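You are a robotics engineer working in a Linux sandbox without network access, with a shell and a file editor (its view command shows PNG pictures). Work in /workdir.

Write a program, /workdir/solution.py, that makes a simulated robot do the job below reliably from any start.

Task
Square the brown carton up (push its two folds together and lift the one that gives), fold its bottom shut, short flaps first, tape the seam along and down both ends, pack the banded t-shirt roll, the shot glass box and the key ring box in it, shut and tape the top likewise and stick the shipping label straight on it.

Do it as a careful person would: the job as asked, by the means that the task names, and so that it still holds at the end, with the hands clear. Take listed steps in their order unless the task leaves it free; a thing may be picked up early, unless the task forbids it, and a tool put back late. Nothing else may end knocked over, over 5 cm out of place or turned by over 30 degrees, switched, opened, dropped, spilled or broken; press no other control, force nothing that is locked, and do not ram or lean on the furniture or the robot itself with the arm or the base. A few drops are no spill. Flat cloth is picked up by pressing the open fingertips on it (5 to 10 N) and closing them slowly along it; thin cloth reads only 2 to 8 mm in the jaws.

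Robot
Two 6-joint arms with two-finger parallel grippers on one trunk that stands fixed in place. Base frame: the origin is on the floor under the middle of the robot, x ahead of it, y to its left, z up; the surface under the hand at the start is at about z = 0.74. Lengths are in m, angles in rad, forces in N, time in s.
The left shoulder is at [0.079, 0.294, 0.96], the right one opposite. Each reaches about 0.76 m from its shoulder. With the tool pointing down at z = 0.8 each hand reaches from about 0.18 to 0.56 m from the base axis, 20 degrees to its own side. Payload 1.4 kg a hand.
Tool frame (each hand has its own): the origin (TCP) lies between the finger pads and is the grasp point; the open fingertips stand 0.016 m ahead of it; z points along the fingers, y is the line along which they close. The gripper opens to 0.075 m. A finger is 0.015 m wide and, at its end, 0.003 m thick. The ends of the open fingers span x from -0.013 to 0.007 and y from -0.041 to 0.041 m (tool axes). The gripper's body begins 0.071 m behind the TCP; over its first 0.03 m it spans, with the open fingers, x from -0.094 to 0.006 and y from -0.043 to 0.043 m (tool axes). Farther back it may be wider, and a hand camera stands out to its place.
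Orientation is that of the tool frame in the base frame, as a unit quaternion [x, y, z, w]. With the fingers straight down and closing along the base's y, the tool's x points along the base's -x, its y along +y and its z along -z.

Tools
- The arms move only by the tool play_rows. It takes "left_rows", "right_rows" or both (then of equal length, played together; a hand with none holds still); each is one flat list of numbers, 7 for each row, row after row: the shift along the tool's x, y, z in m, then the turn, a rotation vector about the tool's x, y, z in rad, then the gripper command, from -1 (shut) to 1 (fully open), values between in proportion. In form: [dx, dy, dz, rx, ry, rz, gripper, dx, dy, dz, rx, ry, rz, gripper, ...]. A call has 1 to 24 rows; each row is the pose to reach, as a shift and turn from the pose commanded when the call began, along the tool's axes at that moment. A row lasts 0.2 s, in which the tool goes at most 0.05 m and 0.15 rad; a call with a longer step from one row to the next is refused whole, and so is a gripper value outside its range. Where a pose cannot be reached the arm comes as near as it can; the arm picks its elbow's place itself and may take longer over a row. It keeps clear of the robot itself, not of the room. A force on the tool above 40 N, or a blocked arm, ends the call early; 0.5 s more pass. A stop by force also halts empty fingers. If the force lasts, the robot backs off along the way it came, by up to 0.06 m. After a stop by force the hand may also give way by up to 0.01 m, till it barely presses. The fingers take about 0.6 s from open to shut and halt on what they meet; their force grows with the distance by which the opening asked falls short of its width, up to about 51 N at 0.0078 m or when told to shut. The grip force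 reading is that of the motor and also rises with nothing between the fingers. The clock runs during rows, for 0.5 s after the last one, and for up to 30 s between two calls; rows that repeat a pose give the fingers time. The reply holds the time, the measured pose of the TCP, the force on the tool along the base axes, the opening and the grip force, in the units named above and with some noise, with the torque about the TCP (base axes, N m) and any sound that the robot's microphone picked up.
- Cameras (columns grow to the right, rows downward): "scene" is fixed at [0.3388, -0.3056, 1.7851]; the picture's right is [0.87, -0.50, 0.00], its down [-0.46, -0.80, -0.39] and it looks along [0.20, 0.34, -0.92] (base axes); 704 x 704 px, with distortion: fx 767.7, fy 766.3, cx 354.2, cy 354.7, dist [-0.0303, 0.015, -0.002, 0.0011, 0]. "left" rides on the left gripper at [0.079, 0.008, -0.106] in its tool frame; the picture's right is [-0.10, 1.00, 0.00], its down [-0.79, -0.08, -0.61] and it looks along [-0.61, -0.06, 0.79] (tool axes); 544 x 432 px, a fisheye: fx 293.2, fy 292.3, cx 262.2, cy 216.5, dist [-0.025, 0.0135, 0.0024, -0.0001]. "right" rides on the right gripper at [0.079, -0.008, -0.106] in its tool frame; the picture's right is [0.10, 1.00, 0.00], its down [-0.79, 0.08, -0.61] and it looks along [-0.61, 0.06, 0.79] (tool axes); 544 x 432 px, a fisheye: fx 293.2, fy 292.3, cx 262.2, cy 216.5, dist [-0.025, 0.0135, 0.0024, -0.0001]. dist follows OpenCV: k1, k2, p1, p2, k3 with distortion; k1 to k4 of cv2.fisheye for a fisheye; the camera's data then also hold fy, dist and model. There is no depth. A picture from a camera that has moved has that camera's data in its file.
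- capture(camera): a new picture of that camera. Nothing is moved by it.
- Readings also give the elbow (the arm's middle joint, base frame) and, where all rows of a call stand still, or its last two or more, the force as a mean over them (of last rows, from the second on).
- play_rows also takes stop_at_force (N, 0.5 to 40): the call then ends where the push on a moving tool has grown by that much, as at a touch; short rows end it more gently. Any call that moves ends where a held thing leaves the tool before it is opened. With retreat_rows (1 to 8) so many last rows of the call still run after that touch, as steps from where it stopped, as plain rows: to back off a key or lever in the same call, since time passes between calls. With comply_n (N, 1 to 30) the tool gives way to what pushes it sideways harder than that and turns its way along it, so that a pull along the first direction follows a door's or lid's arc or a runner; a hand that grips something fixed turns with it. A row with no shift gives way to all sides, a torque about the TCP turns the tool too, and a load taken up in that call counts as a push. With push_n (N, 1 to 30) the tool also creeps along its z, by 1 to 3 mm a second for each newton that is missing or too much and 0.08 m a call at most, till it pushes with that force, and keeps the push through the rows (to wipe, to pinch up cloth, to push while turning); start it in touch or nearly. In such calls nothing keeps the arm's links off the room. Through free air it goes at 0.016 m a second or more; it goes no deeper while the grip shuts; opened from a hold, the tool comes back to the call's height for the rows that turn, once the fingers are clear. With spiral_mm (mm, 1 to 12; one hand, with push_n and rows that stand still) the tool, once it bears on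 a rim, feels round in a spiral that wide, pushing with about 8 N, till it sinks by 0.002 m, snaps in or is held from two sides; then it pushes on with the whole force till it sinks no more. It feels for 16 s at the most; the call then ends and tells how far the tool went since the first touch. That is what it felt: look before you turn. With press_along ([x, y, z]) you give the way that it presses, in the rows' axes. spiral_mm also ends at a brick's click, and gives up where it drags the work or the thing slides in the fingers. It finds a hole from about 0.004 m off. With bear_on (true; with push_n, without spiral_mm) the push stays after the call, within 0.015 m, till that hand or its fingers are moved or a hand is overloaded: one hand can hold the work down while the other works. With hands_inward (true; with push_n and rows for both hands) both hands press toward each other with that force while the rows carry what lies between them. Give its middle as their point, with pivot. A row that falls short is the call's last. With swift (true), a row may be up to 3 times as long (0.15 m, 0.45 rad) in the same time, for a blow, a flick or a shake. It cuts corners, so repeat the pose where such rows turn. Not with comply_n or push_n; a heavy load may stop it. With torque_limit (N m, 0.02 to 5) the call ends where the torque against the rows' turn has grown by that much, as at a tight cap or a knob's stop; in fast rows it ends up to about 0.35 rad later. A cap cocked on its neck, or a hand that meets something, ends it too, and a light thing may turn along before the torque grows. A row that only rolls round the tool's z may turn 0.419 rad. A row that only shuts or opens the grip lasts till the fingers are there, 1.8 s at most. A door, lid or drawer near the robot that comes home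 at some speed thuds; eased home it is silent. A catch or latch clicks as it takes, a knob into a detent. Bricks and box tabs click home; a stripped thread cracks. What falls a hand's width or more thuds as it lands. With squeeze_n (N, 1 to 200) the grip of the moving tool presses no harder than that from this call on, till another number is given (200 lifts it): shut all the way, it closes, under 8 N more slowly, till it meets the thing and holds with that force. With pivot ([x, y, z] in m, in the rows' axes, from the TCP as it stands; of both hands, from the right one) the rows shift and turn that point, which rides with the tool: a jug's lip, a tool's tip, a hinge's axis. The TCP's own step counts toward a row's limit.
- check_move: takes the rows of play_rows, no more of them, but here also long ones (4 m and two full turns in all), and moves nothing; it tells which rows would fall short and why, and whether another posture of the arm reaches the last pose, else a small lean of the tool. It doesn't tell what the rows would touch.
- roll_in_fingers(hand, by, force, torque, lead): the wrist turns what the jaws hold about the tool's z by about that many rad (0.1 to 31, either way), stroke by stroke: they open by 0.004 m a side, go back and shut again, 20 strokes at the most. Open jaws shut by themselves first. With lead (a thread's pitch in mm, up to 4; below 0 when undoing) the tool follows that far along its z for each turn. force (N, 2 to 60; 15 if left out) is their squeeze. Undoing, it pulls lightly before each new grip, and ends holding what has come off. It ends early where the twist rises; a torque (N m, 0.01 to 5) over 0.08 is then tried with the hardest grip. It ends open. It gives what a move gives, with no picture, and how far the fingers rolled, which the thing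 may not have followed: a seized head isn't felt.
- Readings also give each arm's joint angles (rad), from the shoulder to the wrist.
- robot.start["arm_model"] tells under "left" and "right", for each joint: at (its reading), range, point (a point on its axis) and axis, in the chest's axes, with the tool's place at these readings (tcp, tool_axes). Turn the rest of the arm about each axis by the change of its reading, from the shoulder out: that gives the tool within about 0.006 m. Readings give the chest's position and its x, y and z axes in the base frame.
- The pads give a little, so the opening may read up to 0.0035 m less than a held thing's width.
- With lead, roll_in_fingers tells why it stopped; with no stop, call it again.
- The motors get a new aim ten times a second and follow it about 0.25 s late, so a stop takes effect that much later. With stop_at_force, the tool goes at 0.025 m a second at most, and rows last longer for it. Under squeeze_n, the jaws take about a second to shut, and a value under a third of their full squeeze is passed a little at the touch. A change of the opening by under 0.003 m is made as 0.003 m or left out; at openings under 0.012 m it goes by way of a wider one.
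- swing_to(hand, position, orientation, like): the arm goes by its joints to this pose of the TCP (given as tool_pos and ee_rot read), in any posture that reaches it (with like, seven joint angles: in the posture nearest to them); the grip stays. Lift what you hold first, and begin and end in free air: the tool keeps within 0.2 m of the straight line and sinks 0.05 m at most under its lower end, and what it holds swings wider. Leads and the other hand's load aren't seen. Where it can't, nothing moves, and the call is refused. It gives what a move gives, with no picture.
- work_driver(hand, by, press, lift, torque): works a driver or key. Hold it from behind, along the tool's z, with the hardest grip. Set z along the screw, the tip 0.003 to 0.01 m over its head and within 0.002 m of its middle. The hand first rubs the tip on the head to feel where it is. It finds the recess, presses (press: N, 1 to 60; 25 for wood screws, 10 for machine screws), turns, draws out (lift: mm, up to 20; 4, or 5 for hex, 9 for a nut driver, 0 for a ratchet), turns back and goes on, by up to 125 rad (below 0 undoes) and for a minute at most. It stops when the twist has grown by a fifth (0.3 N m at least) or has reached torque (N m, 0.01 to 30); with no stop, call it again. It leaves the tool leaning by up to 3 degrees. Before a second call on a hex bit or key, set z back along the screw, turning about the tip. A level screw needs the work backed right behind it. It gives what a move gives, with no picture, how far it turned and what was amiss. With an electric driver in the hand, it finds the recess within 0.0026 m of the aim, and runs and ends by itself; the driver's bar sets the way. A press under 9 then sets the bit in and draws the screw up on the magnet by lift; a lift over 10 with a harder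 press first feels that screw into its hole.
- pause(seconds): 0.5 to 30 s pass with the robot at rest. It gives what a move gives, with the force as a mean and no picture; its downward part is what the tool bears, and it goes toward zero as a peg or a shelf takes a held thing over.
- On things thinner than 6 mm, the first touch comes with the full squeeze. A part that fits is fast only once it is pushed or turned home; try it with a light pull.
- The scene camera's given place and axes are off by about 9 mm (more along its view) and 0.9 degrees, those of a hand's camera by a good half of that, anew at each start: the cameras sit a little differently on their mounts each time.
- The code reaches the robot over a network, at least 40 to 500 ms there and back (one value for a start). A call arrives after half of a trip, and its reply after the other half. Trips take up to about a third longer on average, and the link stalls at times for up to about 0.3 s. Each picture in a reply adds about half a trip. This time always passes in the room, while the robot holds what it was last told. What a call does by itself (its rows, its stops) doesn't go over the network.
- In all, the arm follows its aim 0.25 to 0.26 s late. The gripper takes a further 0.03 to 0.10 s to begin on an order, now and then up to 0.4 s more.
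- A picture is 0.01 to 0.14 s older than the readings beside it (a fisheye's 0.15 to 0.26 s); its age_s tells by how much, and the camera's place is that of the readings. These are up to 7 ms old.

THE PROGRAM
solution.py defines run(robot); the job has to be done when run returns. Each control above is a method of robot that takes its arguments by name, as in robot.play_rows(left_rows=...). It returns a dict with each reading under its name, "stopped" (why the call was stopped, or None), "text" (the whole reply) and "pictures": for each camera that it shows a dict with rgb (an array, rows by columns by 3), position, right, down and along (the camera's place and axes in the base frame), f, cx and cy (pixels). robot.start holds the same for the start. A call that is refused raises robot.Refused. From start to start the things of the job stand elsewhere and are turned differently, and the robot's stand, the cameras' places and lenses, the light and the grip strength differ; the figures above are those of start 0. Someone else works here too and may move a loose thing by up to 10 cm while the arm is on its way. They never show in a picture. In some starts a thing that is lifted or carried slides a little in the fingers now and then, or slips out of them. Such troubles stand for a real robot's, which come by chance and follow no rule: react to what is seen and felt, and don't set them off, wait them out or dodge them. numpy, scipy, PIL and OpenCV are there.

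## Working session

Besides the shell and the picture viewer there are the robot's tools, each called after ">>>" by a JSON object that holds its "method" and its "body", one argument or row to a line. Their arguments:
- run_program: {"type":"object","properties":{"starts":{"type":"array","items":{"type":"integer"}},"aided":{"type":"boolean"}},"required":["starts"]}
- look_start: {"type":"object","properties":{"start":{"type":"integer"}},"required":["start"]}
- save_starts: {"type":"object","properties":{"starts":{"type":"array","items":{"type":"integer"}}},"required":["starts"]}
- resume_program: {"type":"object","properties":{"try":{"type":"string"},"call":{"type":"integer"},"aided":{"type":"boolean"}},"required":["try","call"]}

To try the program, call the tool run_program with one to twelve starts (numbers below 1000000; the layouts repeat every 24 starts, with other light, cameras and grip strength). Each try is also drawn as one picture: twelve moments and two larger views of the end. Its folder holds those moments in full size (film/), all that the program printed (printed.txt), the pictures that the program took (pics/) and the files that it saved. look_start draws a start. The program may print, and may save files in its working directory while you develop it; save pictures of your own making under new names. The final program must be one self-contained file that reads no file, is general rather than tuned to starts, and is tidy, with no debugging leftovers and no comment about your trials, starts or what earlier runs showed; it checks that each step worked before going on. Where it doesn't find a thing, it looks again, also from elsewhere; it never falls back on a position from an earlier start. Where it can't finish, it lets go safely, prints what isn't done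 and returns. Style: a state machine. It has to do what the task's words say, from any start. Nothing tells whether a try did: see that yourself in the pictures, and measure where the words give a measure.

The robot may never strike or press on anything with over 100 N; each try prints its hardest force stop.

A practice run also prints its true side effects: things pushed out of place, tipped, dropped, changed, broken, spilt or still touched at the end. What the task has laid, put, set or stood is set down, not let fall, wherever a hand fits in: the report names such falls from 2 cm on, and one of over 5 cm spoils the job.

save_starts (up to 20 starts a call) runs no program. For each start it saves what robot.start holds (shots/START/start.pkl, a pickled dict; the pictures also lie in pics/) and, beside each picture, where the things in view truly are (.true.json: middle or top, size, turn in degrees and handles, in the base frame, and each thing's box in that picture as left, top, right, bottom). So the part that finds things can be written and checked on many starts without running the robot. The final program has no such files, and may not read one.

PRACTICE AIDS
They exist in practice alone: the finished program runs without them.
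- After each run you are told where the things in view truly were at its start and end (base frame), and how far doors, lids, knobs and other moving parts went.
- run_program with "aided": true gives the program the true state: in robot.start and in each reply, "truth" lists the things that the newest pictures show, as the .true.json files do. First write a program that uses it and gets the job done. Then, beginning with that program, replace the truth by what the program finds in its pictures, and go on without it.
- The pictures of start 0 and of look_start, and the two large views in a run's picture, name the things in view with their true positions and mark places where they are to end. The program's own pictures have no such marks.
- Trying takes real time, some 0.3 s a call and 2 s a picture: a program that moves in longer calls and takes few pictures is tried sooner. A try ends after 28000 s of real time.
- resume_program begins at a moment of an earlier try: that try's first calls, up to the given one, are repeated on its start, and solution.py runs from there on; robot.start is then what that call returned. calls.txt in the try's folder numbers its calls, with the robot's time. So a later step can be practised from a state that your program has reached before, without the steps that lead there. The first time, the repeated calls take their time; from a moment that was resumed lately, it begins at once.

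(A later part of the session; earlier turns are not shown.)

```bash
cd /workdir; cat src/1_* src/2_*
```

```text
"""Squares up a flat carton, tapes its bottom, packs three goods, tapes its top and sticks the label on.

The file reads from the bottom up: `Job` is the state machine, `Eyes` finds things in pictures, `Rig` moves the
arms, and the rest is geometry. Lengths are in m and forces in N; angles are in degrees except for joints.
"""
import itertools
import re
from collections import Counter, namedtuple
from contextlib import suppress
from dataclasses import dataclass, replace

import cv2
import numpy as np
from scipy.optimize import least_squares
from scipy.spatial.transform import Rotation


class Trouble(Exception):
    """A step did not go as it should."""


# ---------------------------------------------------------------------------------------------------------- geometry

TABLE = 0.74
X, Y, UP = np.eye(3)
ORIGIN = np.zeros(3)


def sin(degrees):
    return np.sin(np.radians(degrees))


def cos(degrees):
    return np.cos(np.radians(degrees))


def unit(v):
    v = np.asarray(v, float)
    return v / np.linalg.norm(v, axis=-1, keepdims=True)


def heading(degrees):
    return np.array([cos(degrees), sin(degrees), 0.0])


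def rot(axis, degrees):
    return Rotation.from_rotvec(unit(axis) * np.radians(degrees)).as_matrix()


def axes_zx(z, x):
    """The rotation whose z is the first direction and whose x lies as near as can be to the second."""
    z = unit(z)
    x = unit(x - np.dot(x, z) * z)
    return np.column_stack([x, np.cross(z, x), z])


def axes_zy(z, y):
    z = unit(z)
    y = unit(y - np.dot(y, z) * z)
    return np.column_stack([np.cross(y, z), y, z])


def pose(place=ORIGIN, axes=np.eye(3)):
    T = np.eye(4)
    T[:3, :3], T[:3, 3] = axes, place
    return T


def level(x, y, z, yaw):
    return pose([x, y, z], rot(UP, yaw))


def yaw_of(T):
    return float(np.degrees(np.arctan2(T[1, 0], T[0, 0])))


def wrapped(degrees, period=360):
    return (degrees + period / 2) % period - period / 2


def moved(T, shift):
    return pose(T[:3, 3] + shift, T[:3, :3])


def raised(T, height):
    return moved(T, height * UP)


def backed(T, distance):
    """A tool pose drawn back along its fingers."""
    return moved(T, -distance * T[:3, 2])


def inv(T):
    return pose(-T[:3, :3].T @ T[:3, 3], T[:3, :3].T)


def apply(T, points):
    return np.asarray(points, float) @ T[:3, :3].T + T[:3, 3]


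def apart(A, B):
    """The distance and the angle between two poses."""
    return np.linalg.norm(B[:3, 3] - A[:3, 3]), np.degrees(Rotation.from_matrix(A[:3, :3].T @ B[:3, :3]).magnitude())


def near(A, B, distance, angle):
    d, a = apart(A, B)
    return d <= distance and a <= angle


def blend(A, B, t):
    turn = Rotation.from_matrix(A[:3, :3].T @ B[:3, :3]).as_rotvec()
    return pose(A[:3, 3] + t * (B[:3, 3] - A[:3, 3]), A[:3, :3] @ Rotation.from_rotvec(t * turn).as_matrix())


def grid(*ranges):
    """All combinations of the given values, one to a row."""
    return np.stack(np.meshgrid(*ranges, indexing="ij"), -1).reshape(-1, len(ranges)).astype(float)


def box(T, low, high):
    """A box that spans low to high in the frame T, as its middle's pose and its half sizes."""
    low, high = np.asarray(low, float), np.asarray(high, float)
    return T @ pose((low + high) / 2), np.abs(high - low) / 2


def box_distance(points, shape):
    T, half = shape
    d = np.abs((points - T[:3, 3]) @ T[:3, :3]) - half
    return np.linalg.norm(np.maximum(d, 0), axis=-1) + np.minimum(d.max(-1), 0)


def box_points(shape, count=2):
    T, half = shape
    return apply(T, half * grid(*[np.linspace(-1, 1, count)] * 3))


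# -------------------------------------------------------------------------------------------------------------- arms

UPPER_ARM, FOREARM, FOREARM_BEND, WRIST = 0.264, np.hypot(0.245, 0.06), np.arctan2(0.06, 0.245), 0.074
WRIST_IN_TOOL = np.array([-0.044, 0.0, -0.1663])
FINGERTIP, CAMERA_IN_TOOL = np.array([0.0, 0.0, 0.016]), np.array([0.079, 0.0, -0.106])
DOWN = axes_zx(-UP, -X)
WIDE_OPEN = 0.075
JOINT_LOW = np.array([-2.583, -1.536, 0.035, -1.536, 0.035, -2.059])
JOINT_HIGH = np.array([3.019, 2.059, 3.054, 1.536, 3.107, 2.059])
JOINT_STIFFNESS = np.array([80.0, 80.0, 80.0, 10.0, 10.0, 10.0])
GUARDED_BALLS = np.array([[-0.044, 0, -0.125, 0.071], [-0.044, 0, -0.085, 0.042], [0.085, 0, -0.11, 0.032], [0, 0, 0, 0.035]])
STAND = [box(pose(), [-0.3, -0.8, 0.5], [0.16, 0.8, 0.84]), box(pose(), [-0.3, -0.2, 0.5], [0.06, 0.2, 1.5]),
         box(pose(), [0, 0.24, 0.8], [0.098, 0.36, 1.0]), box(pose(), [0, -0.36, 0.8], [0.098, -0.24, 1.0])]
CLUTTER_TOP, TABLE_EDGE = TABLE + 0.075, 0.2
MAP_CORNER, MAP_CELL, MAP_SHAPE = np.array([0.1, -0.75]), 0.005, (160, 300)
NO_BALLS = np.zeros((0, 4))


def tip(place, axes, point=FINGERTIP):
    """The tool pose that has the given axes and puts a point of the tool, by default the shut fingertips, at a place."""
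    return pose(np.asarray(place, float) - axes @ point, axes)


def hand_balls(opening):
    """The gripper as balls (x, y, z, radius) in the tool's frame."""
    w = opening / 2
    finger = np.array([[-0.003, w + 0.002, 0.006, 0.010], [-0.008, w + 0.004, -0.015, 0.014], [-0.028, w + 0.004, -0.018, 0.012],
                       [-0.012, w + 0.007, -0.045, 0.018], [-0.047, w + 0.007, -0.047, 0.018],
                       [-0.018, w + 0.007, -0.078, 0.024], [-0.070, w + 0.007, -0.078, 0.024]])
    body = [[-0.044, 0, -0.088, 0.042], [-0.044, 0, -0.125, 0.055], [0.035, 0, -0.118, 0.018], [0.085, 0, -0.11, 0.03]]
    return np.vstack([finger, finger * [1, -1, 1, 1], body])


class Links:
    """An arm's geometry. The offsets are what its joints truly stand beyond their readings; the shift moves its base."""

    def __init__(self, side, offsets=np.zeros(6), shift=ORIGIN):
        self.side, self.offsets, self.base = side, offsets, np.array([0.06, 0.3 * side, 0.96]) + shift

    def forward(self, q):
        """The tool's poses and the places of shoulder, elbow, knuckle and wrist, for rows of joint readings."""
        s, q = self.side, q + self.offsets
        azimuth, pitch = -s * q[..., 0:1], q[..., 1:4].sum(-1, keepdims=True) - np.pi / 2
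        yaw, roll = s * (q[..., 4:5] - np.pi / 2), -s * q[..., 5:6]
        out = np.concatenate([np.cos(azimuth), np.sin(azimuth), 0 * azimuth], -1)

        def leaning(angle):
            return np.sin(angle) * out + np.cos(angle) * UP

        shoulder = self.base + 0.02 * out
        elbow = shoulder + UPPER_ARM * leaning(q[..., 1:2])
        knuckle = elbow + FOREARM * leaning(q[..., 1:2] + q[..., 2:3] - FOREARM_BEND)
        wrist = knuckle + WRIST * leaning(pitch + np.pi / 2)
        z = np.cos(yaw) * leaning(pitch + np.pi / 2) + np.sin(yaw) * np.cross(UP, out)
        x = -np.cos(roll) * leaning(pitch) - np.sin(roll) * np.cross(z, leaning(pitch))
        T = np.zeros(q.shape[:-1] + (4, 4))
        T[..., :3, :3] = np.stack([x, np.cross(z, x), z], -1)
        T[..., :3, 3] = wrist - T[..., :3, :3] @ WRIST_IN_TOOL
        T[..., 3, 3] = 1
        return T, (shoulder, elbow, knuckle, wrist)

    def solve(self, T):
        """The joint readings for tool poses, and the room left to the nearest limit (rad; below 0 when out of reach)."""
        s, T = self.side, np.asarray(T)
        x, z = T[..., :3, 0], T[..., :3, 2]
        wrist = T[..., :3, 3] + T[..., :3, :3] @ WRIST_IN_TOOL - self.base
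        azimuth = np.arctan2(wrist[..., 1], wrist[..., 0])
        out = np.stack([np.cos(azimuth), np.sin(azimuth), 0 * azimuth], -1)
        yaw = np.arcsin(np.clip((z * np.cross(UP, out)).sum(-1), -1, 1))
        pitch = (np.arctan2(-z[..., 2], (z * out).sum(-1)) + 1.6) % (2 * np.pi) - 1.6
        under = -np.sin(pitch)[..., None] * out - np.cos(pitch)[..., None] * UP
        r, h = (wrist * out).sum(-1) - 0.02 - WRIST * np.cos(pitch), wrist[..., 2] + WRIST * np.sin(pitch)
        far = np.hypot(r, h)
        bend = np.arccos(np.clip((far ** 2 - UPPER_ARM ** 2 - FOREARM ** 2) / (2 * UPPER_ARM * FOREARM), -1, 1))
        lift = np.arctan2(r, h) - np.arctan2(FOREARM * np.sin(bend), UPPER_ARM + FOREARM * np.cos(bend))
        elbow = bend + FOREARM_BEND
        roll = np.arctan2((np.cross(under, x) * z).sum(-1), (under * x).sum(-1))
        q = np.stack([-s * azimuth, lift, elbow, pitch - lift - elbow + np.pi / 2, np.pi / 2 + s * yaw, -s * roll], -1) - self.offsets
        return q, np.minimum(np.minimum(q - JOINT_LOW, JOINT_HIGH - q).min(-1), 12 * (UPPER_ARM + FOREARM - far))

    def true_pose(self, read):
        """Where the tool is when the robot reads it at a pose."""
        return self.forward(Links(self.side).solve(read)[0])[0]

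    def balls(self, q, tool):
        """The centres and radii of the balls that stand for the arm: six up to the knuckle, knuckle, wrist, then the tool's."""
        T, (shoulder, elbow, knuckle, wrist) = self.forward(q)
        links = [(shoulder + elbow) / 2] + [elbow + t * (knuckle - elbow) for t in (0, 0.2, 0.4, 0.6, 0.8, 1)] + [wrist]
        held = tool[:, :3] @ np.swapaxes(T[..., :3, :3], -1, -2) + T[..., None, :3, 3]
        return np.concatenate([np.stack(links, -2), held], -2), np.array([0.05, 0.05, 0.04, 0.04, 0.04, 0.04, 0.06, 0.06, *tool[:, 3]])

    def reach(self, T):
        """The room to the joints' limits (rad) or to where the robot guards its own stand (0.1 for each cm), whichever is less."""
        q, room = self.solve(T)
        centres = Links(self.side).balls(q, GUARDED_BALLS)[0][..., 6:, :]
        radii = np.array([0.04, 0.04, *GUARDED_BALLS[:, 3]])
        return np.minimum(room, 10 * np.min([(box_distance(centres, b) - radii).min(-1) for b in STAND], axis=0))

    def bearing(self, place):
        return float(np.degrees(np.arctan2(place[1] - self.base[1], place[0] - self.base[0])))


@dataclass
class Room:
    """What an arm has to keep clear of: boxes, a map of the distances to the clutter on the table, and the other arm."""
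    boxes: list
    clutter: np.ndarray
    other_arm: tuple = None

    def distances(self, points):
        """The distances of points from the clutter and from each box."""
        cell = np.clip(np.round((points[..., :2] - MAP_CORNER) / MAP_CELL).astype(int), 0, np.array(MAP_SHAPE) - 1)
        clutter = np.hypot(self.clutter[cell[..., 0], cell[..., 1]], np.maximum(points[..., 2] - CLUTTER_TOP, 0))
        return np.stack([clutter] + [box_distance(points, b) for b in self.boxes], -1)

    def clearances(self, arm, q, tool):
        """The least distances of an arm from the table (first), the stand, the things and the other arm."""
        centres, radii = arm.balls(q, tool)
        lower, sizes = centres[..., 4:, :], radii[4:]
        least = [(lower[..., 2] - sizes).min(-1) - TABLE] + [(box_distance(lower[..., 2:, :], b) - sizes[2:]).min(-1) for b in STAND]
        least += list(np.moveaxis((self.distances(lower) - sizes[:, None]).min(-2), -1, 0))
        if self.other_arm is not None:
            others, other_radii = self.other_arm
            square = (centres ** 2).sum(-1)[..., None] + (others ** 2).sum(-1) - 2 * centres @ others.T
            least.append((np.sqrt(np.maximum(square, 0)) - radii[:, None] - other_radii).min((-1, -2)))
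        return np.stack(least, -1)


def ease(arm, poses, room, tool):
    """The room that an arm has at the worst of its poses: to its limits (rad), or to the things (0.1 at a touch, 0.15 for each cm)."""
    clear = room.clearances(arm, arm.solve(poses)[0], tool)[..., 1 + len(STAND):].min((-1, -2))
    return np.minimum(arm.reach(poses).min(-1), 0.1 + 15 * clear)


def choose(arm, poses_for, options, room, tool, cost=lambda *option: 0.0):
    """The option whose poses are easiest, less its cost."""
    options = list(options)
    poses = np.array([poses_for(*option) for option in options])
    in_reach = arm.reach(poses).min(-1)
    score = np.minimum(ease(arm, poses, room, tool), 0.35) + 5 * np.minimum(in_reach - 0.05, 0)
    best = int(np.argmax(score - [cost(*option) for option in options]))
    if in_reach[best] < 0:
        raise Trouble(f"the {arm.name} hand cannot reach")
    return options[best]


def find_way(arm, start, goal, tool, room, margin):
    """Rows of joint angles that lead from start to goal round the obstacles, and how far they cut into the margin."""
    ends = arm.solve([start, goal])[0]
    tight = np.minimum(room.clearances(arm, ends, tool), margin)
    end_balls = arm.balls(ends, tool)[0]
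    t = np.linspace(0, 1, 12, endpoint=False)[:, None]

    def lay(vias):
        knots = [np.broadcast_to(ends[0], vias[:, 0].shape), *np.swapaxes(vias, 0, 1), np.broadcast_to(ends[1], vias[:, 0].shape)]
        return np.concatenate([a[:, None] + t * (b - a)[:, None] for a, b in zip(knots, knots[1:])] + [knots[-1][:, None]], 1)

    def judge(vias):
        q = lay(vias)
        centres = arm.balls(q, tool)[0]
        away = [np.linalg.norm(centres - balls, axis=-1).max(-1)[..., None] for balls in end_balls]
        wanted = np.minimum(margin, np.minimum(*[clear + 0.12 * d for clear, d in zip(tight, away)]))
        cut = np.maximum(wanted - room.clearances(arm, q, tool), 0).max(-1)
        outward = np.stack([np.cos(q[..., 0]), -arm.side * np.sin(q[..., 0])], -1)
        cut = np.maximum(cut, 0.07 - ((centres[..., 7, :2] - arm.base[:2]) * outward).sum(-1))
        steps = np.linalg.norm(np.diff(centres, axis=1), axis=-1).max(-1)
        carried_high = 3 * (arm.load.weight > 0) * centres[..., -1, 2].max(1)
        return steps.sum(1) + 2 * (steps ** 2).sum(1) + carried_high + 60 * cut.max(1) + 10 * cut.sum(1), cut.max(1)

    def limited(vias):
        return np.clip(vias, np.maximum(JOINT_LOW + 0.06, [-9, -9, 0.55, -9, -9, -9]), JOINT_HIGH - 0.06)

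    seeds = [[ends[0] + k / 4 * (ends[1] - ends[0]) for k in (1, 2, 3)]]
    for back, height in ((0.0, 0.05), (0.0, 0.12), (0.05, 0.03), (0.06, 0.1)):
        first, last = arm.solve([raised(backed(T, back), height) for T in (start, goal)])[0]
        seeds += [limited(np.array([first, (first + last) / 2 - [0, lift, 0, -lift, 0, 0], last])) for lift in (0, 0.3)]
    seeds, dice, found = np.array(seeds), np.random.default_rng(0), []
    costs, cuts = judge(seeds)
    for i in np.argsort(costs)[:3]:
        best, cost, cut = seeds[i], costs[i], cuts[i]
        for rounds in range(35):
            if cut < 0.002 and (i == 0 or rounds > 10):
                break
            noise = dice.choice([0.03, 0.08, 0.2, 0.5], (32, 1, 1)) * (dice.normal(size=(32, 1, 6)) + dice.normal(size=(32, 3, 6)))
            tries = limited(best + noise * (dice.random((32, 3, 1)) < 0.6))
            new_costs, new_cuts = judge(tries)
            k = int(np.argmin(new_costs))
            if new_costs[k] < cost:
                best, cost, cut = tries[k], new_costs[k], new_cuts[k]
        found.append((cut, best))
        if cut < 0.3 * margin:
            break
    cut, best = min(found, key=lambda way: way[0])
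    return lay(best[None])[0], cut


def thinned(poses, step=0.04, turn=7.5):
    """The same way in as few rows as the limits of a row allow."""
    fine = [poses[0]]
    for A, B in zip(poses, poses[1:]):
        d, a = apart(A, B)
        n = int(5 * max(d / step, a / turn)) + 1
        fine += [blend(A, B, (i + 1) / n) for i in range(n)]
    rows = [fine[0]]
    for T, following in zip(fine[1:], fine[2:]):
        if not near(rows[-1], following, step, turn):
            rows.append(T)
    return rows[1:] + [fine[-1]]


Load = namedtuple("Load", "balls weight middle point", defaults=(NO_BALLS, 0.0, FINGERTIP, FINGERTIP))
Load.__doc__ = "What a hand holds, in the tool's frame: its shape, weight, centre of mass and the point that does the pushing."


class Arm(Links):
    """An arm that is moved by true tool poses in the base frame, with its give under loads and pushes allowed for."""

    def __init__(self, rig, name, side):
        super().__init__(side)
        self.rig, self.name, self.other, self.load, self.held = rig, name, None, Load(), None
        self.jaws = self.opening
        self.halted()

    def halted(self):
        self.sent, self.goal, self.push = self.read, self.at, ORIGIN

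    def adopt(self, links):
        self.offsets, self.base = links.offsets, links.base
        self.goal = self.true_pose(self.sent)

    @property
    def read(self):
        last = self.rig.last
        return pose(last[self.name + "_tool_pos"], Rotation.from_quat(last[self.name + "_ee_rot"]).as_matrix())

    @property
    def at(self):
        return self.true_pose(self.read)

    @property
    def opening(self):
        return self.rig.last[self.name + "_finger_gap"]

    @property
    def tool(self):
        return np.vstack([hand_balls(max(self.opening, self.jaws)), self.load.balls])

    def shape(self, T=None):
        return self.balls(self.solve(self.at if T is None else T)[0], self.tool)

    def aim(self, T, push):
        """The pose to ask for so that the tool is at T while it bears its load and exerts the push."""
        q, load = self.solve(T)[0], self.load
        nearby = self.forward(q + np.vstack([np.zeros(6), 1e-5 * np.eye(6)]))[0]
        work = (nearby @ [*load.middle, 1])[:, 2] * load.weight + (nearby @ [*load.point, 1])[:, :3] @ push
        return Links(self.side).forward(q + (work[1:] - work[0]) / 1e-5 / JOINT_STIFFNESS)[0]

    def move(self, way, push=None, **options):
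        self.rig.go({self: way}, push=None if push is None else {self: push}, **options)

    def grip(self, width, squeeze=200):
        """Sets the jaws and returns the opening that they come to. A springy thing may halt the call; it is then repeated."""
        goal, self.jaws = self.goal, width
        try:
            self.move(goal, hold=4, squeeze_n=squeeze)
        except Trouble:
            self.move(goal, hold=3, squeeze_n=squeeze)
        return self.opening

    def settle(self, goal, rounds=1):
        """Takes out what friction and load have left between the tool and a place."""
        for _ in range(rounds):
            miss = goal[:3, 3] - self.at[:3, 3]
            if np.linalg.norm(miss) > 0.0015:
                self.move(moved(self.goal, np.clip(miss, -0.015, 0.015)), step=0.006)

    def travel(self, goal, room, width=None, margin=0.02):
        """Goes to a pose through free air and sets the jaws on the way."""
        if self.reach(goal) < -0.02:
            raise Trouble(f"the {self.name} hand cannot reach")
        if width is not None:
            self.jaws = width
        q, cut = find_way(self, self.goal, goal, self.tool, replace(room, other_arm=self.other.shape()), margin)
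        if cut > 0.8 * margin:
            raise Trouble(f"the {self.name} arm finds no free way")
        self.push = ORIGIN
        self.rig.play({self: thinned([self.goal, *self.forward(q[1:-1])[0], goal]) + [goal]})


class Rig:
    """The link to the robot, which plays the moves of one arm or of both."""

    def __init__(self, robot):
        self.robot, self.last, self.sounds = robot, robot.start, []
        self.arms = left, right = Arm(self, "left", 1.0), Arm(self, "right", -1.0)
        left.other, right.other = right, left

    def play(self, paths, pushes=None, **options):
        """Plays equally long lists of poses, one for each arm that moves."""
        count = len(next(iter(paths.values())))
        pushes = pushes or {arm: [arm.push] * count for arm in paths}
        table, before = [], {arm: arm.sent for arm in paths}
        for k in range(count):
            aims = {arm: arm.aim(paths[arm][k], pushes[arm][k]) for arm in paths}
            n = int(max(max(d / 0.049, a / 8.45) for d, a in (apart(before[arm], aims[arm]) for arm in paths))) + 1
            table += [{arm: blend(before[arm], aims[arm], (i + 1) / n) for arm in paths} for i in range(n)]
            before = aims
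        for part in np.array_split(np.arange(len(table)), -(-len(table) // 24)):
            rows = {}
            for arm in paths:
                grip = np.clip(2 * arm.jaws / WIDE_OPEN - 1, -1, 1)
                steps = [inv(arm.sent) @ table[k][arm] for k in part]
                rows[arm.name + "_rows"] = [round(float(v), 6) for D in steps
                                            for v in (*D[:3, 3], *Rotation.from_matrix(D[:3, :3]).as_rotvec(), grip)]
            try:
                self.last = self.robot.play_rows(**rows, **options)
            except self.robot.Refused as refusal:
                raise Trouble(f"a move was refused: {refusal}") from None
            self.sounds += re.findall(r"\w+", " ".join(re.findall(r"heard: (.*)", self.last["text"])))
            why = self.last["stopped"] or ("a pose was out of reach" if "out of reach" in self.last["text"] else None)
            for arm in paths:
                arm.sent, arm.goal, arm.push = table[part[-1]][arm], paths[arm][-1], pushes[arm][-1]
                if why:
                    arm.halted()
            if why:
                raise Trouble(why)

    def go(self, ways, step=0.04, turn=8.0, hold=0, push=None, **options):
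        """Moves arms together through their poses, by at most `step` and `turn` a row, and adds `hold` rows at rest.

        `push` gives for an arm the force to exert at each of its poses, or one force for all; it stays until changed."""
        push = push or {}
        ways = {arm: np.reshape(ways.get(arm, arm.goal), (-1, 4, 4)) for arm in self.arms if arm in ways or arm in push}
        legs = max(len(way) for way in ways.values())
        ways = {arm: [arm.goal, *way, *[way[-1]] * (legs - len(way))] for arm, way in ways.items()}
        forces = {arm: [arm.push, *np.broadcast_to(push.get(arm, arm.push), (legs, 3))] for arm in ways}
        paths, pushes = {arm: [] for arm in ways}, {arm: [] for arm in ways}
        for k in range(legs):
            gaps = [apart(way[k], way[k + 1]) for way in ways.values()]
            change = max(np.linalg.norm(f[k + 1] - f[k]) for f in forces.values())
            n = max(1, int(np.ceil(max(change / 3, *(max(d / step, a / turn) for d, a in gaps)) - 1e-6)))
            shares = [(i + 1) / n for i in range(n)] + [1.0] * (hold if k == legs - 1 else 0)
            for arm, way in ways.items():
                paths[arm] += [blend(way[k], way[k + 1], t) for t in shares]
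                pushes[arm] += [forces[arm][k] + t * (forces[arm][k + 1] - forces[arm][k]) for t in shares]
        self.play(paths, pushes, **options)

    def picture(self, camera):
        return self.robot.capture(camera=camera)["pictures"][camera]
```

```bash
cd /workdir; cat src/3_* src/4_* src/5_*
```

```text
# ------------------------------------------------------------------------------------------------------------ things

HALF_LONG, HALF_WIDE, HALF_HIGH, FLAP, BOARD = 0.1067, 0.0767, 0.053, 0.074, 0.0035
SHORT_FLAPS, LONG_FLAPS = (0, 2), (1, 3)
FLAT_SHEAR = 88.0


@dataclass(frozen=True)
class Carton:
    """The carton. Its frame has x along the seam and z out of the end that is being worked on.

    The sides are numbered from +x round by +y. `flaps` and `under` tell how far the flaps at this end and at the other
    are folded in; `shear` is how far the walls are from square."""
    frame: np.ndarray
    shear: float = 0.0
    flaps: tuple = (0.0, 0.0, 0.0, 0.0)
    under: tuple = (0.0, 0.0, 0.0, 0.0)

    @property
    def standing(self):
        return self.frame[2, 2] > 0.7

    def hinge(self, k):
        """The frame of a flap's crease: x along it, y inward, z up the wall."""
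        across = np.array([sin(self.shear), cos(self.shear), 0.0])
        sign = 1 if k < 2 else -1
        if k in LONG_FLAPS:
            return self.frame @ pose(sign * HALF_WIDE * across + 0.051 * UP, axes_zy(UP, -sign * Y))
        return self.frame @ pose(sign * HALF_LONG * X + 0.047 * UP, axes_zx(UP, sign * across))

    def flap(self, k, angle=None):
        return self.hinge(k) @ pose(axes=rot(X, -(self.flaps[k] if angle is None else angle)))

    def folded(self, k, angle):
        return replace(self, flaps=tuple(float(angle) if i == k else a for i, a in enumerate(self.flaps)))

    def at(self, frame):
        return replace(self, frame=frame)

    def reversed(self):
        """The same carton, with the other end as the one that is being worked on."""
        order = (0, 3, 2, 1)
        return Carton(self.frame @ pose(axes=rot(X, 180)), -self.shear, tuple(self.under[k] for k in order),
                      tuple(self.flaps[k] for k in order))

    def boxes(self, skip=None):
        """Its shape as obstacles, which may leave one flap out."""
        half = np.array([HALF_LONG + HALF_WIDE * abs(sin(self.shear)), HALF_WIDE * cos(self.shear)]) + 0.003
        shapes = [box(self.frame, [*-half, -HALF_HIGH - FLAP * cos(min(self.under))], [*half, HALF_HIGH])]
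        for k in range(4):
            n = 0.105 if k in LONG_FLAPS else 0.074
            if k != skip:
                shapes.append(box(self.flap(k), [-n, -0.002, 0], [n, 0.002, FLAP]))
        return shapes


def lying(x, y, yaw, shear):
    """The carton on a long wall, with the end that is being worked on to the left of the seam's direction."""
    axes = rot(UP, yaw) @ np.column_stack([X, -UP, Y])
    return Carton(pose([x, y, TABLE + BOARD / 2 + max(HALF_WIDE * cos(shear), 0.004)], axes), shear)


Good = namedtuple("Good", "size hand grip_height squeeze side lean")
GOODS = {"t-shirt roll": Good((0.15, 0.054, 0.04), "left", 0.026, 15, 0.036, 20),
         "shot glass box": Good((0.088, 0.045, 0.045), "right", 0.032, 15, 0.028, 10),
         "key ring box": Good((0.09, 0.05, 0.026), "right", 0.024, 15, 0.028, 6)}
CARTON, GUN, LABEL = "carton", "tape gun", "label"

# The gun's frame is in the middle of its handle, with x toward the head and z up while it lies on its side.
GUN_HEIGHT, GUN_WEIGHT, HANDLE_WIDTH, ROLLER_RADIUS = TABLE + 0.029, 3.8, 0.022, 0.0125
ROLLER, GUN_MIDDLE = np.array([0.234, -0.033, 0.0]), np.array([0.115, 0.01, 0.0])
GUN_BALLS = np.array([[-0.045, 0, 0, 0.02], [-0.015, 0, 0, 0.02], [0.015, 0, 0, 0.02], [0.05, 0, 0, 0.02], [0.127, 0.027, 0, 0.058],
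                      [0.1, -0.01, -0.018, 0.014], [0.19, -0.015, 0, 0.026], [0.234, -0.033, 0.014, 0.0135],
                      [0.234, -0.033, -0.014, 0.0135]])

# The label's frame is in its middle, with x away from the end that overhangs the feeder.
LABEL_HEIGHT, LABEL_LENGTH, LABEL_WIDTH = TABLE + 0.075, 0.114, 0.076
HEIGHTS = {GUN: GUN_HEIGHT, LABEL: LABEL_HEIGHT}


def thing_boxes(name, T):
    """The shape of a loose thing, or of the label with its feeder, at a pose."""
    if name == GUN:
        return [box(T, [-0.06, -0.012, -0.029], [0.06, 0.012, 0.016]), box(T, [0.06, -0.03, -0.029], [0.185, 0.082, 0.029]),
                box(T, [0.18, -0.047, -0.029], [0.248, 0.02, 0.029])]
    if name == LABEL:
        return [box(T, [-0.033, -0.06, -0.075], [0.085, 0.06, 0]), box(T, [-0.057, -0.038, -0.002], [0, 0.038, 0])]
    length, width, height = GOODS[name].size
    return [box(T, [-length / 2, -width / 2, 0], [length / 2, width / 2, height])]


# ----------------------------------------------------------------------------------------------------------- cameras

def tones(rgb):
    """Lightness, redness and yellowness, on scales on which the light's strength and colour only add a constant."""
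    mix = np.array([[1 / 3, 1 / 3, 1 / 3], [2, -2, 0], [1, 1, -2]], np.float32)
    return np.log(np.asarray(rgb, np.float32) + 10) @ mix.T


class View:
    """A picture with its camera's lens, its pose as given and as corrected, and the balls (centres, radii) in its way."""

    def __init__(self, picture, blockers=None):
        self.rgb = np.ascontiguousarray(picture["rgb"]).astype(np.uint8)
        U, _, Vt = np.linalg.svd(np.column_stack([picture["right"], picture["down"], picture["along"]]).astype(float))
        self.given = self.pose = pose(picture["position"], U @ Vt)
        self.focal = np.array([picture["f"], picture.get("fy", picture["f"])], float)
        self.centre = np.array([picture["cx"], picture["cy"]], float)
        self.lens = np.array([*picture.get("dist", []), 0, 0, 0, 0, 0], float)[:5]
        self.fisheye = picture.get("model") == "fisheye"
        self.blockers = blockers
        self.tones = cv2.GaussianBlur(tones(self.rgb), (0, 0), 1.0 if self.fisheye else 0.7)

    @property
    def eye(self):
        return self.pose[:3, 3]

    def project(self, points):
        p, k = (np.asarray(points, float) - self.eye) @ self.pose[:3, :3], self.lens
        if self.fisheye:
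            r = np.maximum(np.hypot(p[..., 0], p[..., 1]), 1e-9)
            angle = np.minimum(np.arctan2(r, p[..., 2]), 1.6)
            a2 = angle * angle
            bent = p[..., :2] * (angle * (1 + a2 * (k[0] + a2 * (k[1] + a2 * (k[2] + a2 * k[3])))) / r)[..., None]
        else:
            x, y = (np.clip(p[..., i] / np.maximum(p[..., 2], 1e-3), -1.5, 1.5) for i in (0, 1))
            r2 = x * x + y * y
            radial = 1 + r2 * (k[0] + r2 * (k[1] + r2 * k[4]))
            bent = np.stack([x * radial + 2 * k[2] * x * y + k[3] * (r2 + 2 * x * x),
                             y * radial + k[2] * (r2 + 2 * y * y) + 2 * k[3] * x * y], -1)
        return bent * self.focal + self.centre

    def sample(self, image, points):
        """The values of a picture-sized image where the points show."""
        pixels = self.project(points).astype(np.float32)
        flat = np.resize(pixels.reshape(-1, 2), (-(-pixels.size // 2048), 1024, 2))
        values = cv2.remap(image, flat, None, cv2.INTER_LINEAR, borderMode=cv2.BORDER_REPLICATE)
        return values.reshape(-1, *image.shape[2:])[:pixels.size // 2].reshape(pixels.shape[:-1] + image.shape[2:])

    def outside(self, points, border=3):
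        pixels = self.project(points)
        return ((pixels < border) | (pixels > np.array(self.rgb.shape[1::-1]) - 1 - border)).any(-1)

    def hidden(self, points, balls):
        """Which points lie behind one of the balls."""
        rays = np.asarray(points) - self.eye
        lengths = np.linalg.norm(rays, axis=-1, keepdims=True)
        centres = balls[0] - self.eye
        along = np.clip(rays @ centres.T / lengths, 0, lengths)
        return ((centres ** 2).sum(-1) - 2 * along * (rays @ centres.T) / lengths + along ** 2 < balls[1] ** 2).any(-1)

    def shows(self, points):
        return ~self.outside(points) & ~self.hidden(points, self.blockers)

    def behind(self, points, shape, margin=0.0):
        """Which points lie in or behind a box."""
        T, half = shape
        start = apply(inv(T), self.eye)
        step = apply(inv(T), points) - start + 1e-12
        a, b = (-half - margin - start) / step, (half + margin - start) / step
        enter, leave = np.minimum(a, b).max(-1), np.maximum(a, b).min(-1)
        return (enter < leave) & (enter < 1) & (leave > 0)


# ------------------------------------------------------------------------------------------------------------ seeing

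def polish(score, start, steps, halvings=4):
    """Climbs from a start to the nearest peak of a score that takes many rows of parameters at once."""
    best, steps = np.array(start, float), np.array(steps, float)
    stencil = grid(*[(0, -1, 1)] * len(best))
    for _ in range(60):
        tries = best + stencil * steps
        scores = score(tries)
        k = int(np.argmax(scores))
        best = tries[k]
        if k == 0:
            steps, halvings = steps / 2, halvings - 1
            if halvings < 0:
                break
    return best, float(scores[k])


def placed(points, spots):
    """Points of a thing's own frame for each row (x, y, yaw) of spots."""
    x, y, yaw = (spots[:, i, None] for i in range(3))
    a, b, z = points.T
    return np.stack([x + a * cos(yaw) - b * sin(yaw), y + a * sin(yaw) + b * cos(yaw), z + 0 * x], -1)


class Look:
    """How a thing looks from above: points of its top, in its own frame but at their true heights, and their tones."""

    def __init__(self, points, colours, cell=0.004):
        self.points, self.tones, self.cell = points, colours, cell

    @classmethod
    def painted(cls, spacing, *patches):
        """Patches painted one over the other, each (colour, height, x0, x1, y0, y1) or (colour, height, x, y, radius),
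        in mm. A colour of None leaves the patch out."""
        points = grid(*[np.arange(-260 + spacing / 2, 260, spacing)] * 2, [0])
        colours, (x, y, _) = np.full((len(points), 3), np.nan), points.T
        for colour, height, *shape in patches:
            if len(shape) == 3:
                inside = np.hypot(x - shape[0], y - shape[1]) <= shape[2]
            else:
                inside = (shape[0] <= x) & (x <= shape[1]) & (shape[2] <= y) & (y <= shape[3])
            colours[inside], points[inside, 2] = colour or np.nan, height
        used = ~np.isnan(colours[:, 0])
        return cls(points[used] / 1000 + TABLE * UP, tones(colours[used]), max(0.004, 0.002 * spacing))

    def likeness(self, view, points, shown=slice(None)):
        """How well the picture matches at each set of places for the points: 1 if fully, 0 if not at all."""
        seen, wanted = view.sample(view.tones, points[..., shown, :]), self.tones[shown]
        seen, wanted = seen - seen.mean(-2, keepdims=True), wanted - wanted.mean(0)
        return 2 * (seen * wanted).sum((-1, -2)) / ((seen ** 2).sum((-1, -2)) + (wanted ** 2).sum())

    def candidates(self, view, low, high, count=5):
        """The spots between two corners where the thing is most likely to lie."""
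        n = int(np.linalg.norm(self.points[:, :2], axis=1).max() / self.cell) + 1
        xs, ys = (np.arange(a - n * self.cell, b + n * self.cell, self.cell / 2) for a, b in zip(low, high))
        plan = view.sample(view.tones, grid(xs, ys, [np.median(self.points[:, 2])])).reshape(len(xs), len(ys), 3)
        plan = cv2.resize(plan, None, fx=0.5, fy=0.5, interpolation=cv2.INTER_AREA)
        yaws, scores = np.arange(0, 360, 10), []
        for yaw in yaws:
            cells = tuple(np.round(placed(self.points, np.array([[0, 0, yaw]]))[0, :, :2] / self.cell).astype(int).T + n)
            mask, pattern = np.zeros((2 * n + 1,) * 2, np.float32), np.zeros((2 * n + 1,) * 2 + (3,), np.float32)
            np.add.at(mask, cells, 1 / len(self.points))
            np.add.at(pattern, cells, (self.tones - self.tones.mean(0)) / len(self.points))
            means = [cv2.matchTemplate(image, mask, cv2.TM_CCORR) for image in (*cv2.split(plan), (plan ** 2).sum(-1))]
            spread = means[3] - sum(mean ** 2 for mean in means[:3])
            scores.append(2 * cv2.matchTemplate(plan, pattern, cv2.TM_CCORR) / (spread + self.tones.var(0).sum()))
        scores, spots = np.array(scores), []
        for _ in range(count):
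            k, i, j = np.unravel_index(np.argmax(scores), scores.shape)
            spots.append((low[0] + i * self.cell, low[1] + j * self.cell, yaws[k]))
            scores[np.abs(wrapped(yaws - yaws[k])) < 60, max(i - 5, 0):i + 6, max(j - 5, 0):j + 6] = -1
        return np.array(spots)

    def fit(self, view, spot, least_shown):
        """The spot (x, y, yaw) nearby that matches best, and its likeness, if enough of the thing is in sight."""
        shown = view.shows(placed(self.points, np.array([spot]))[0])
        if shown.mean() < least_shown:
            return None, -1.0
        return polish(lambda spots: self.likeness(view, placed(self.points, spots), shown), spot, (0.003, 0.003, 4))

    def find(self, view, low=(0.18, -0.55), high=(0.78, 0.62)):
        return max((self.fit(view, spot, 0.88) for spot in self.candidates(view, low, high)), key=lambda match: match[1])


GREY, WHITE, DARK, RED, AMBER, BROWN = (140, 140, 140), (190, 190, 190), (42, 43, 47), (160, 52, 48), (150, 95, 42), (150, 116, 80)
LOOKS = {
    "t-shirt roll": Look.painted(2.5, (GREY, 20, -88, 88, -39, 39), (None, 0, -81, 81, -32, 32), (DARK, 36, -73, 73, -22, 22),
                         ((190, 150, 105), 38, -25, 25, -22, 22), ((215, 210, 210), 40, -16, 16, -11, 11), ((220, 125, 70), 40, 0, 0, 9)),
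    "shot glass box": Look.painted(1.5, (WHITE, 45, -43, 43, -21, 21), ((145, 175, 187), 45, -37, -1, 5, 14), ((115, 155, 180), 45, -37, -1, -5, 5),
                           ((110, 125, 165), 45, -37, -1, -15, -5), ((130, 130, 133), 45, 9, 37, 1, 9), ((130, 130, 133), 45, 7, 39, -9, -1)),
    "key ring box": Look.painted(1.5, ((200, 165, 190), 26, -44, 44, -24, 24), ((195, 90, 145), 26, -17, 0, 16), ((205, 175, 75), 26, -17, 0, 6),
                         ((135, 112, 132), 26, 15, 38, 1, 11), ((135, 112, 132), 26, 13, 40, -11, -1)),
    GUN: Look.painted(3, (GREY, 25, -75, 55, -33, 33), (None, 0, -68, 60, -22, 22), (RED, 44, -58, 58, -10, 10), (AMBER, 53, 127, 27, 52),
              (RED, 55, 127, 27, 37), (DARK, 56, 234, -33, 10)),
    LABEL: Look.painted(2, (DARK, 75, -30, 80, -56, 56), (WHITE, 75, -57, 57, -38, 38), ((115, 115, 115), 75, -45, -21, -26, 26),
                ((155, 155, 155), 75, 10, 50, -15, 33))}
FLAT_LOOK = Look.painted(4, (GREY, 5, -205, 205, -147, 147), (BROWN, 8, -182, 182, -125, 125), ((70, 55, 40), 10, 28, 32, -122, -52),
                 ((70, 55, 40), 10, 28, 32, 52, 122))


def find_thing(view, name, was=None):
    """The pose of a loose thing, within a hand's length of where it was if that is given."""
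    spot, likeness = LOOKS[name].find(view, *([] if was is None else [was[:2, 3] - 0.15, was[:2, 3] + 0.15]))
    return level(spot[0], spot[1], HEIGHTS.get(name, TABLE), spot[2]) if likeness > 0.74 else None


def still_there(view, name, place):
    """Whether the part of a thing that is in sight shows at the given place."""
    spot, likeness = LOOKS[name].fit(view, (*place[:2, 3], yaw_of(place)), 0.4)
    return likeness > 0.62 and near(level(spot[0], spot[1], place[2, 3], spot[2]), place, 0.008, 6)


def find_flat(view):
    spot, likeness = FLAT_LOOK.find(view, (0.25, -0.2), (0.68, 0.3))
    return lying(*spot, FLAT_SHEAR) if likeness > 0.5 else None


def clutter_map(views, boxes):
    """For each cell of the table, the distance to the nearest cell that no view shows bare or under one of the boxes."""
    cells = grid(*[corner + MAP_CELL * np.arange(n) for corner, n in zip(MAP_CORNER, MAP_SHAPE)], [TABLE])
    bare, known = np.zeros(len(cells), bool), np.zeros(len(cells), bool)
    for view in views:
        light = cv2.GaussianBlur(np.log(view.rgb.astype(np.float32).mean(-1) + 8), (0, 0), 1.0)
        slope = np.hypot(cv2.Sobel(light, -1, 1, 0), cv2.Sobel(light, -1, 0, 1)) / 8
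        shown, brightness = view.shows(cells), view.sample(light, cells)
        smooth = shown & (view.sample(cv2.dilate(slope, np.ones((3, 3))), cells) < 0.09)
        bare |= smooth & (brightness > np.percentile(brightness[smooth], 70) - 0.85)
        known |= np.any([view.behind(cells, shape, 0.014) for shape in boxes], 0) & ~view.outside(cells)
    free = (bare | known | (cells[:, 0] < TABLE_EDGE + 0.02)).reshape(MAP_SHAPE).astype(np.uint8)
    _, islands, sizes, _ = cv2.connectedComponentsWithStats(1 - free)
    free[sizes[islands, cv2.CC_STAT_AREA] < 12] = 1
    return cv2.distanceTransform(free, cv2.DIST_L2, 5) * MAP_CELL
```

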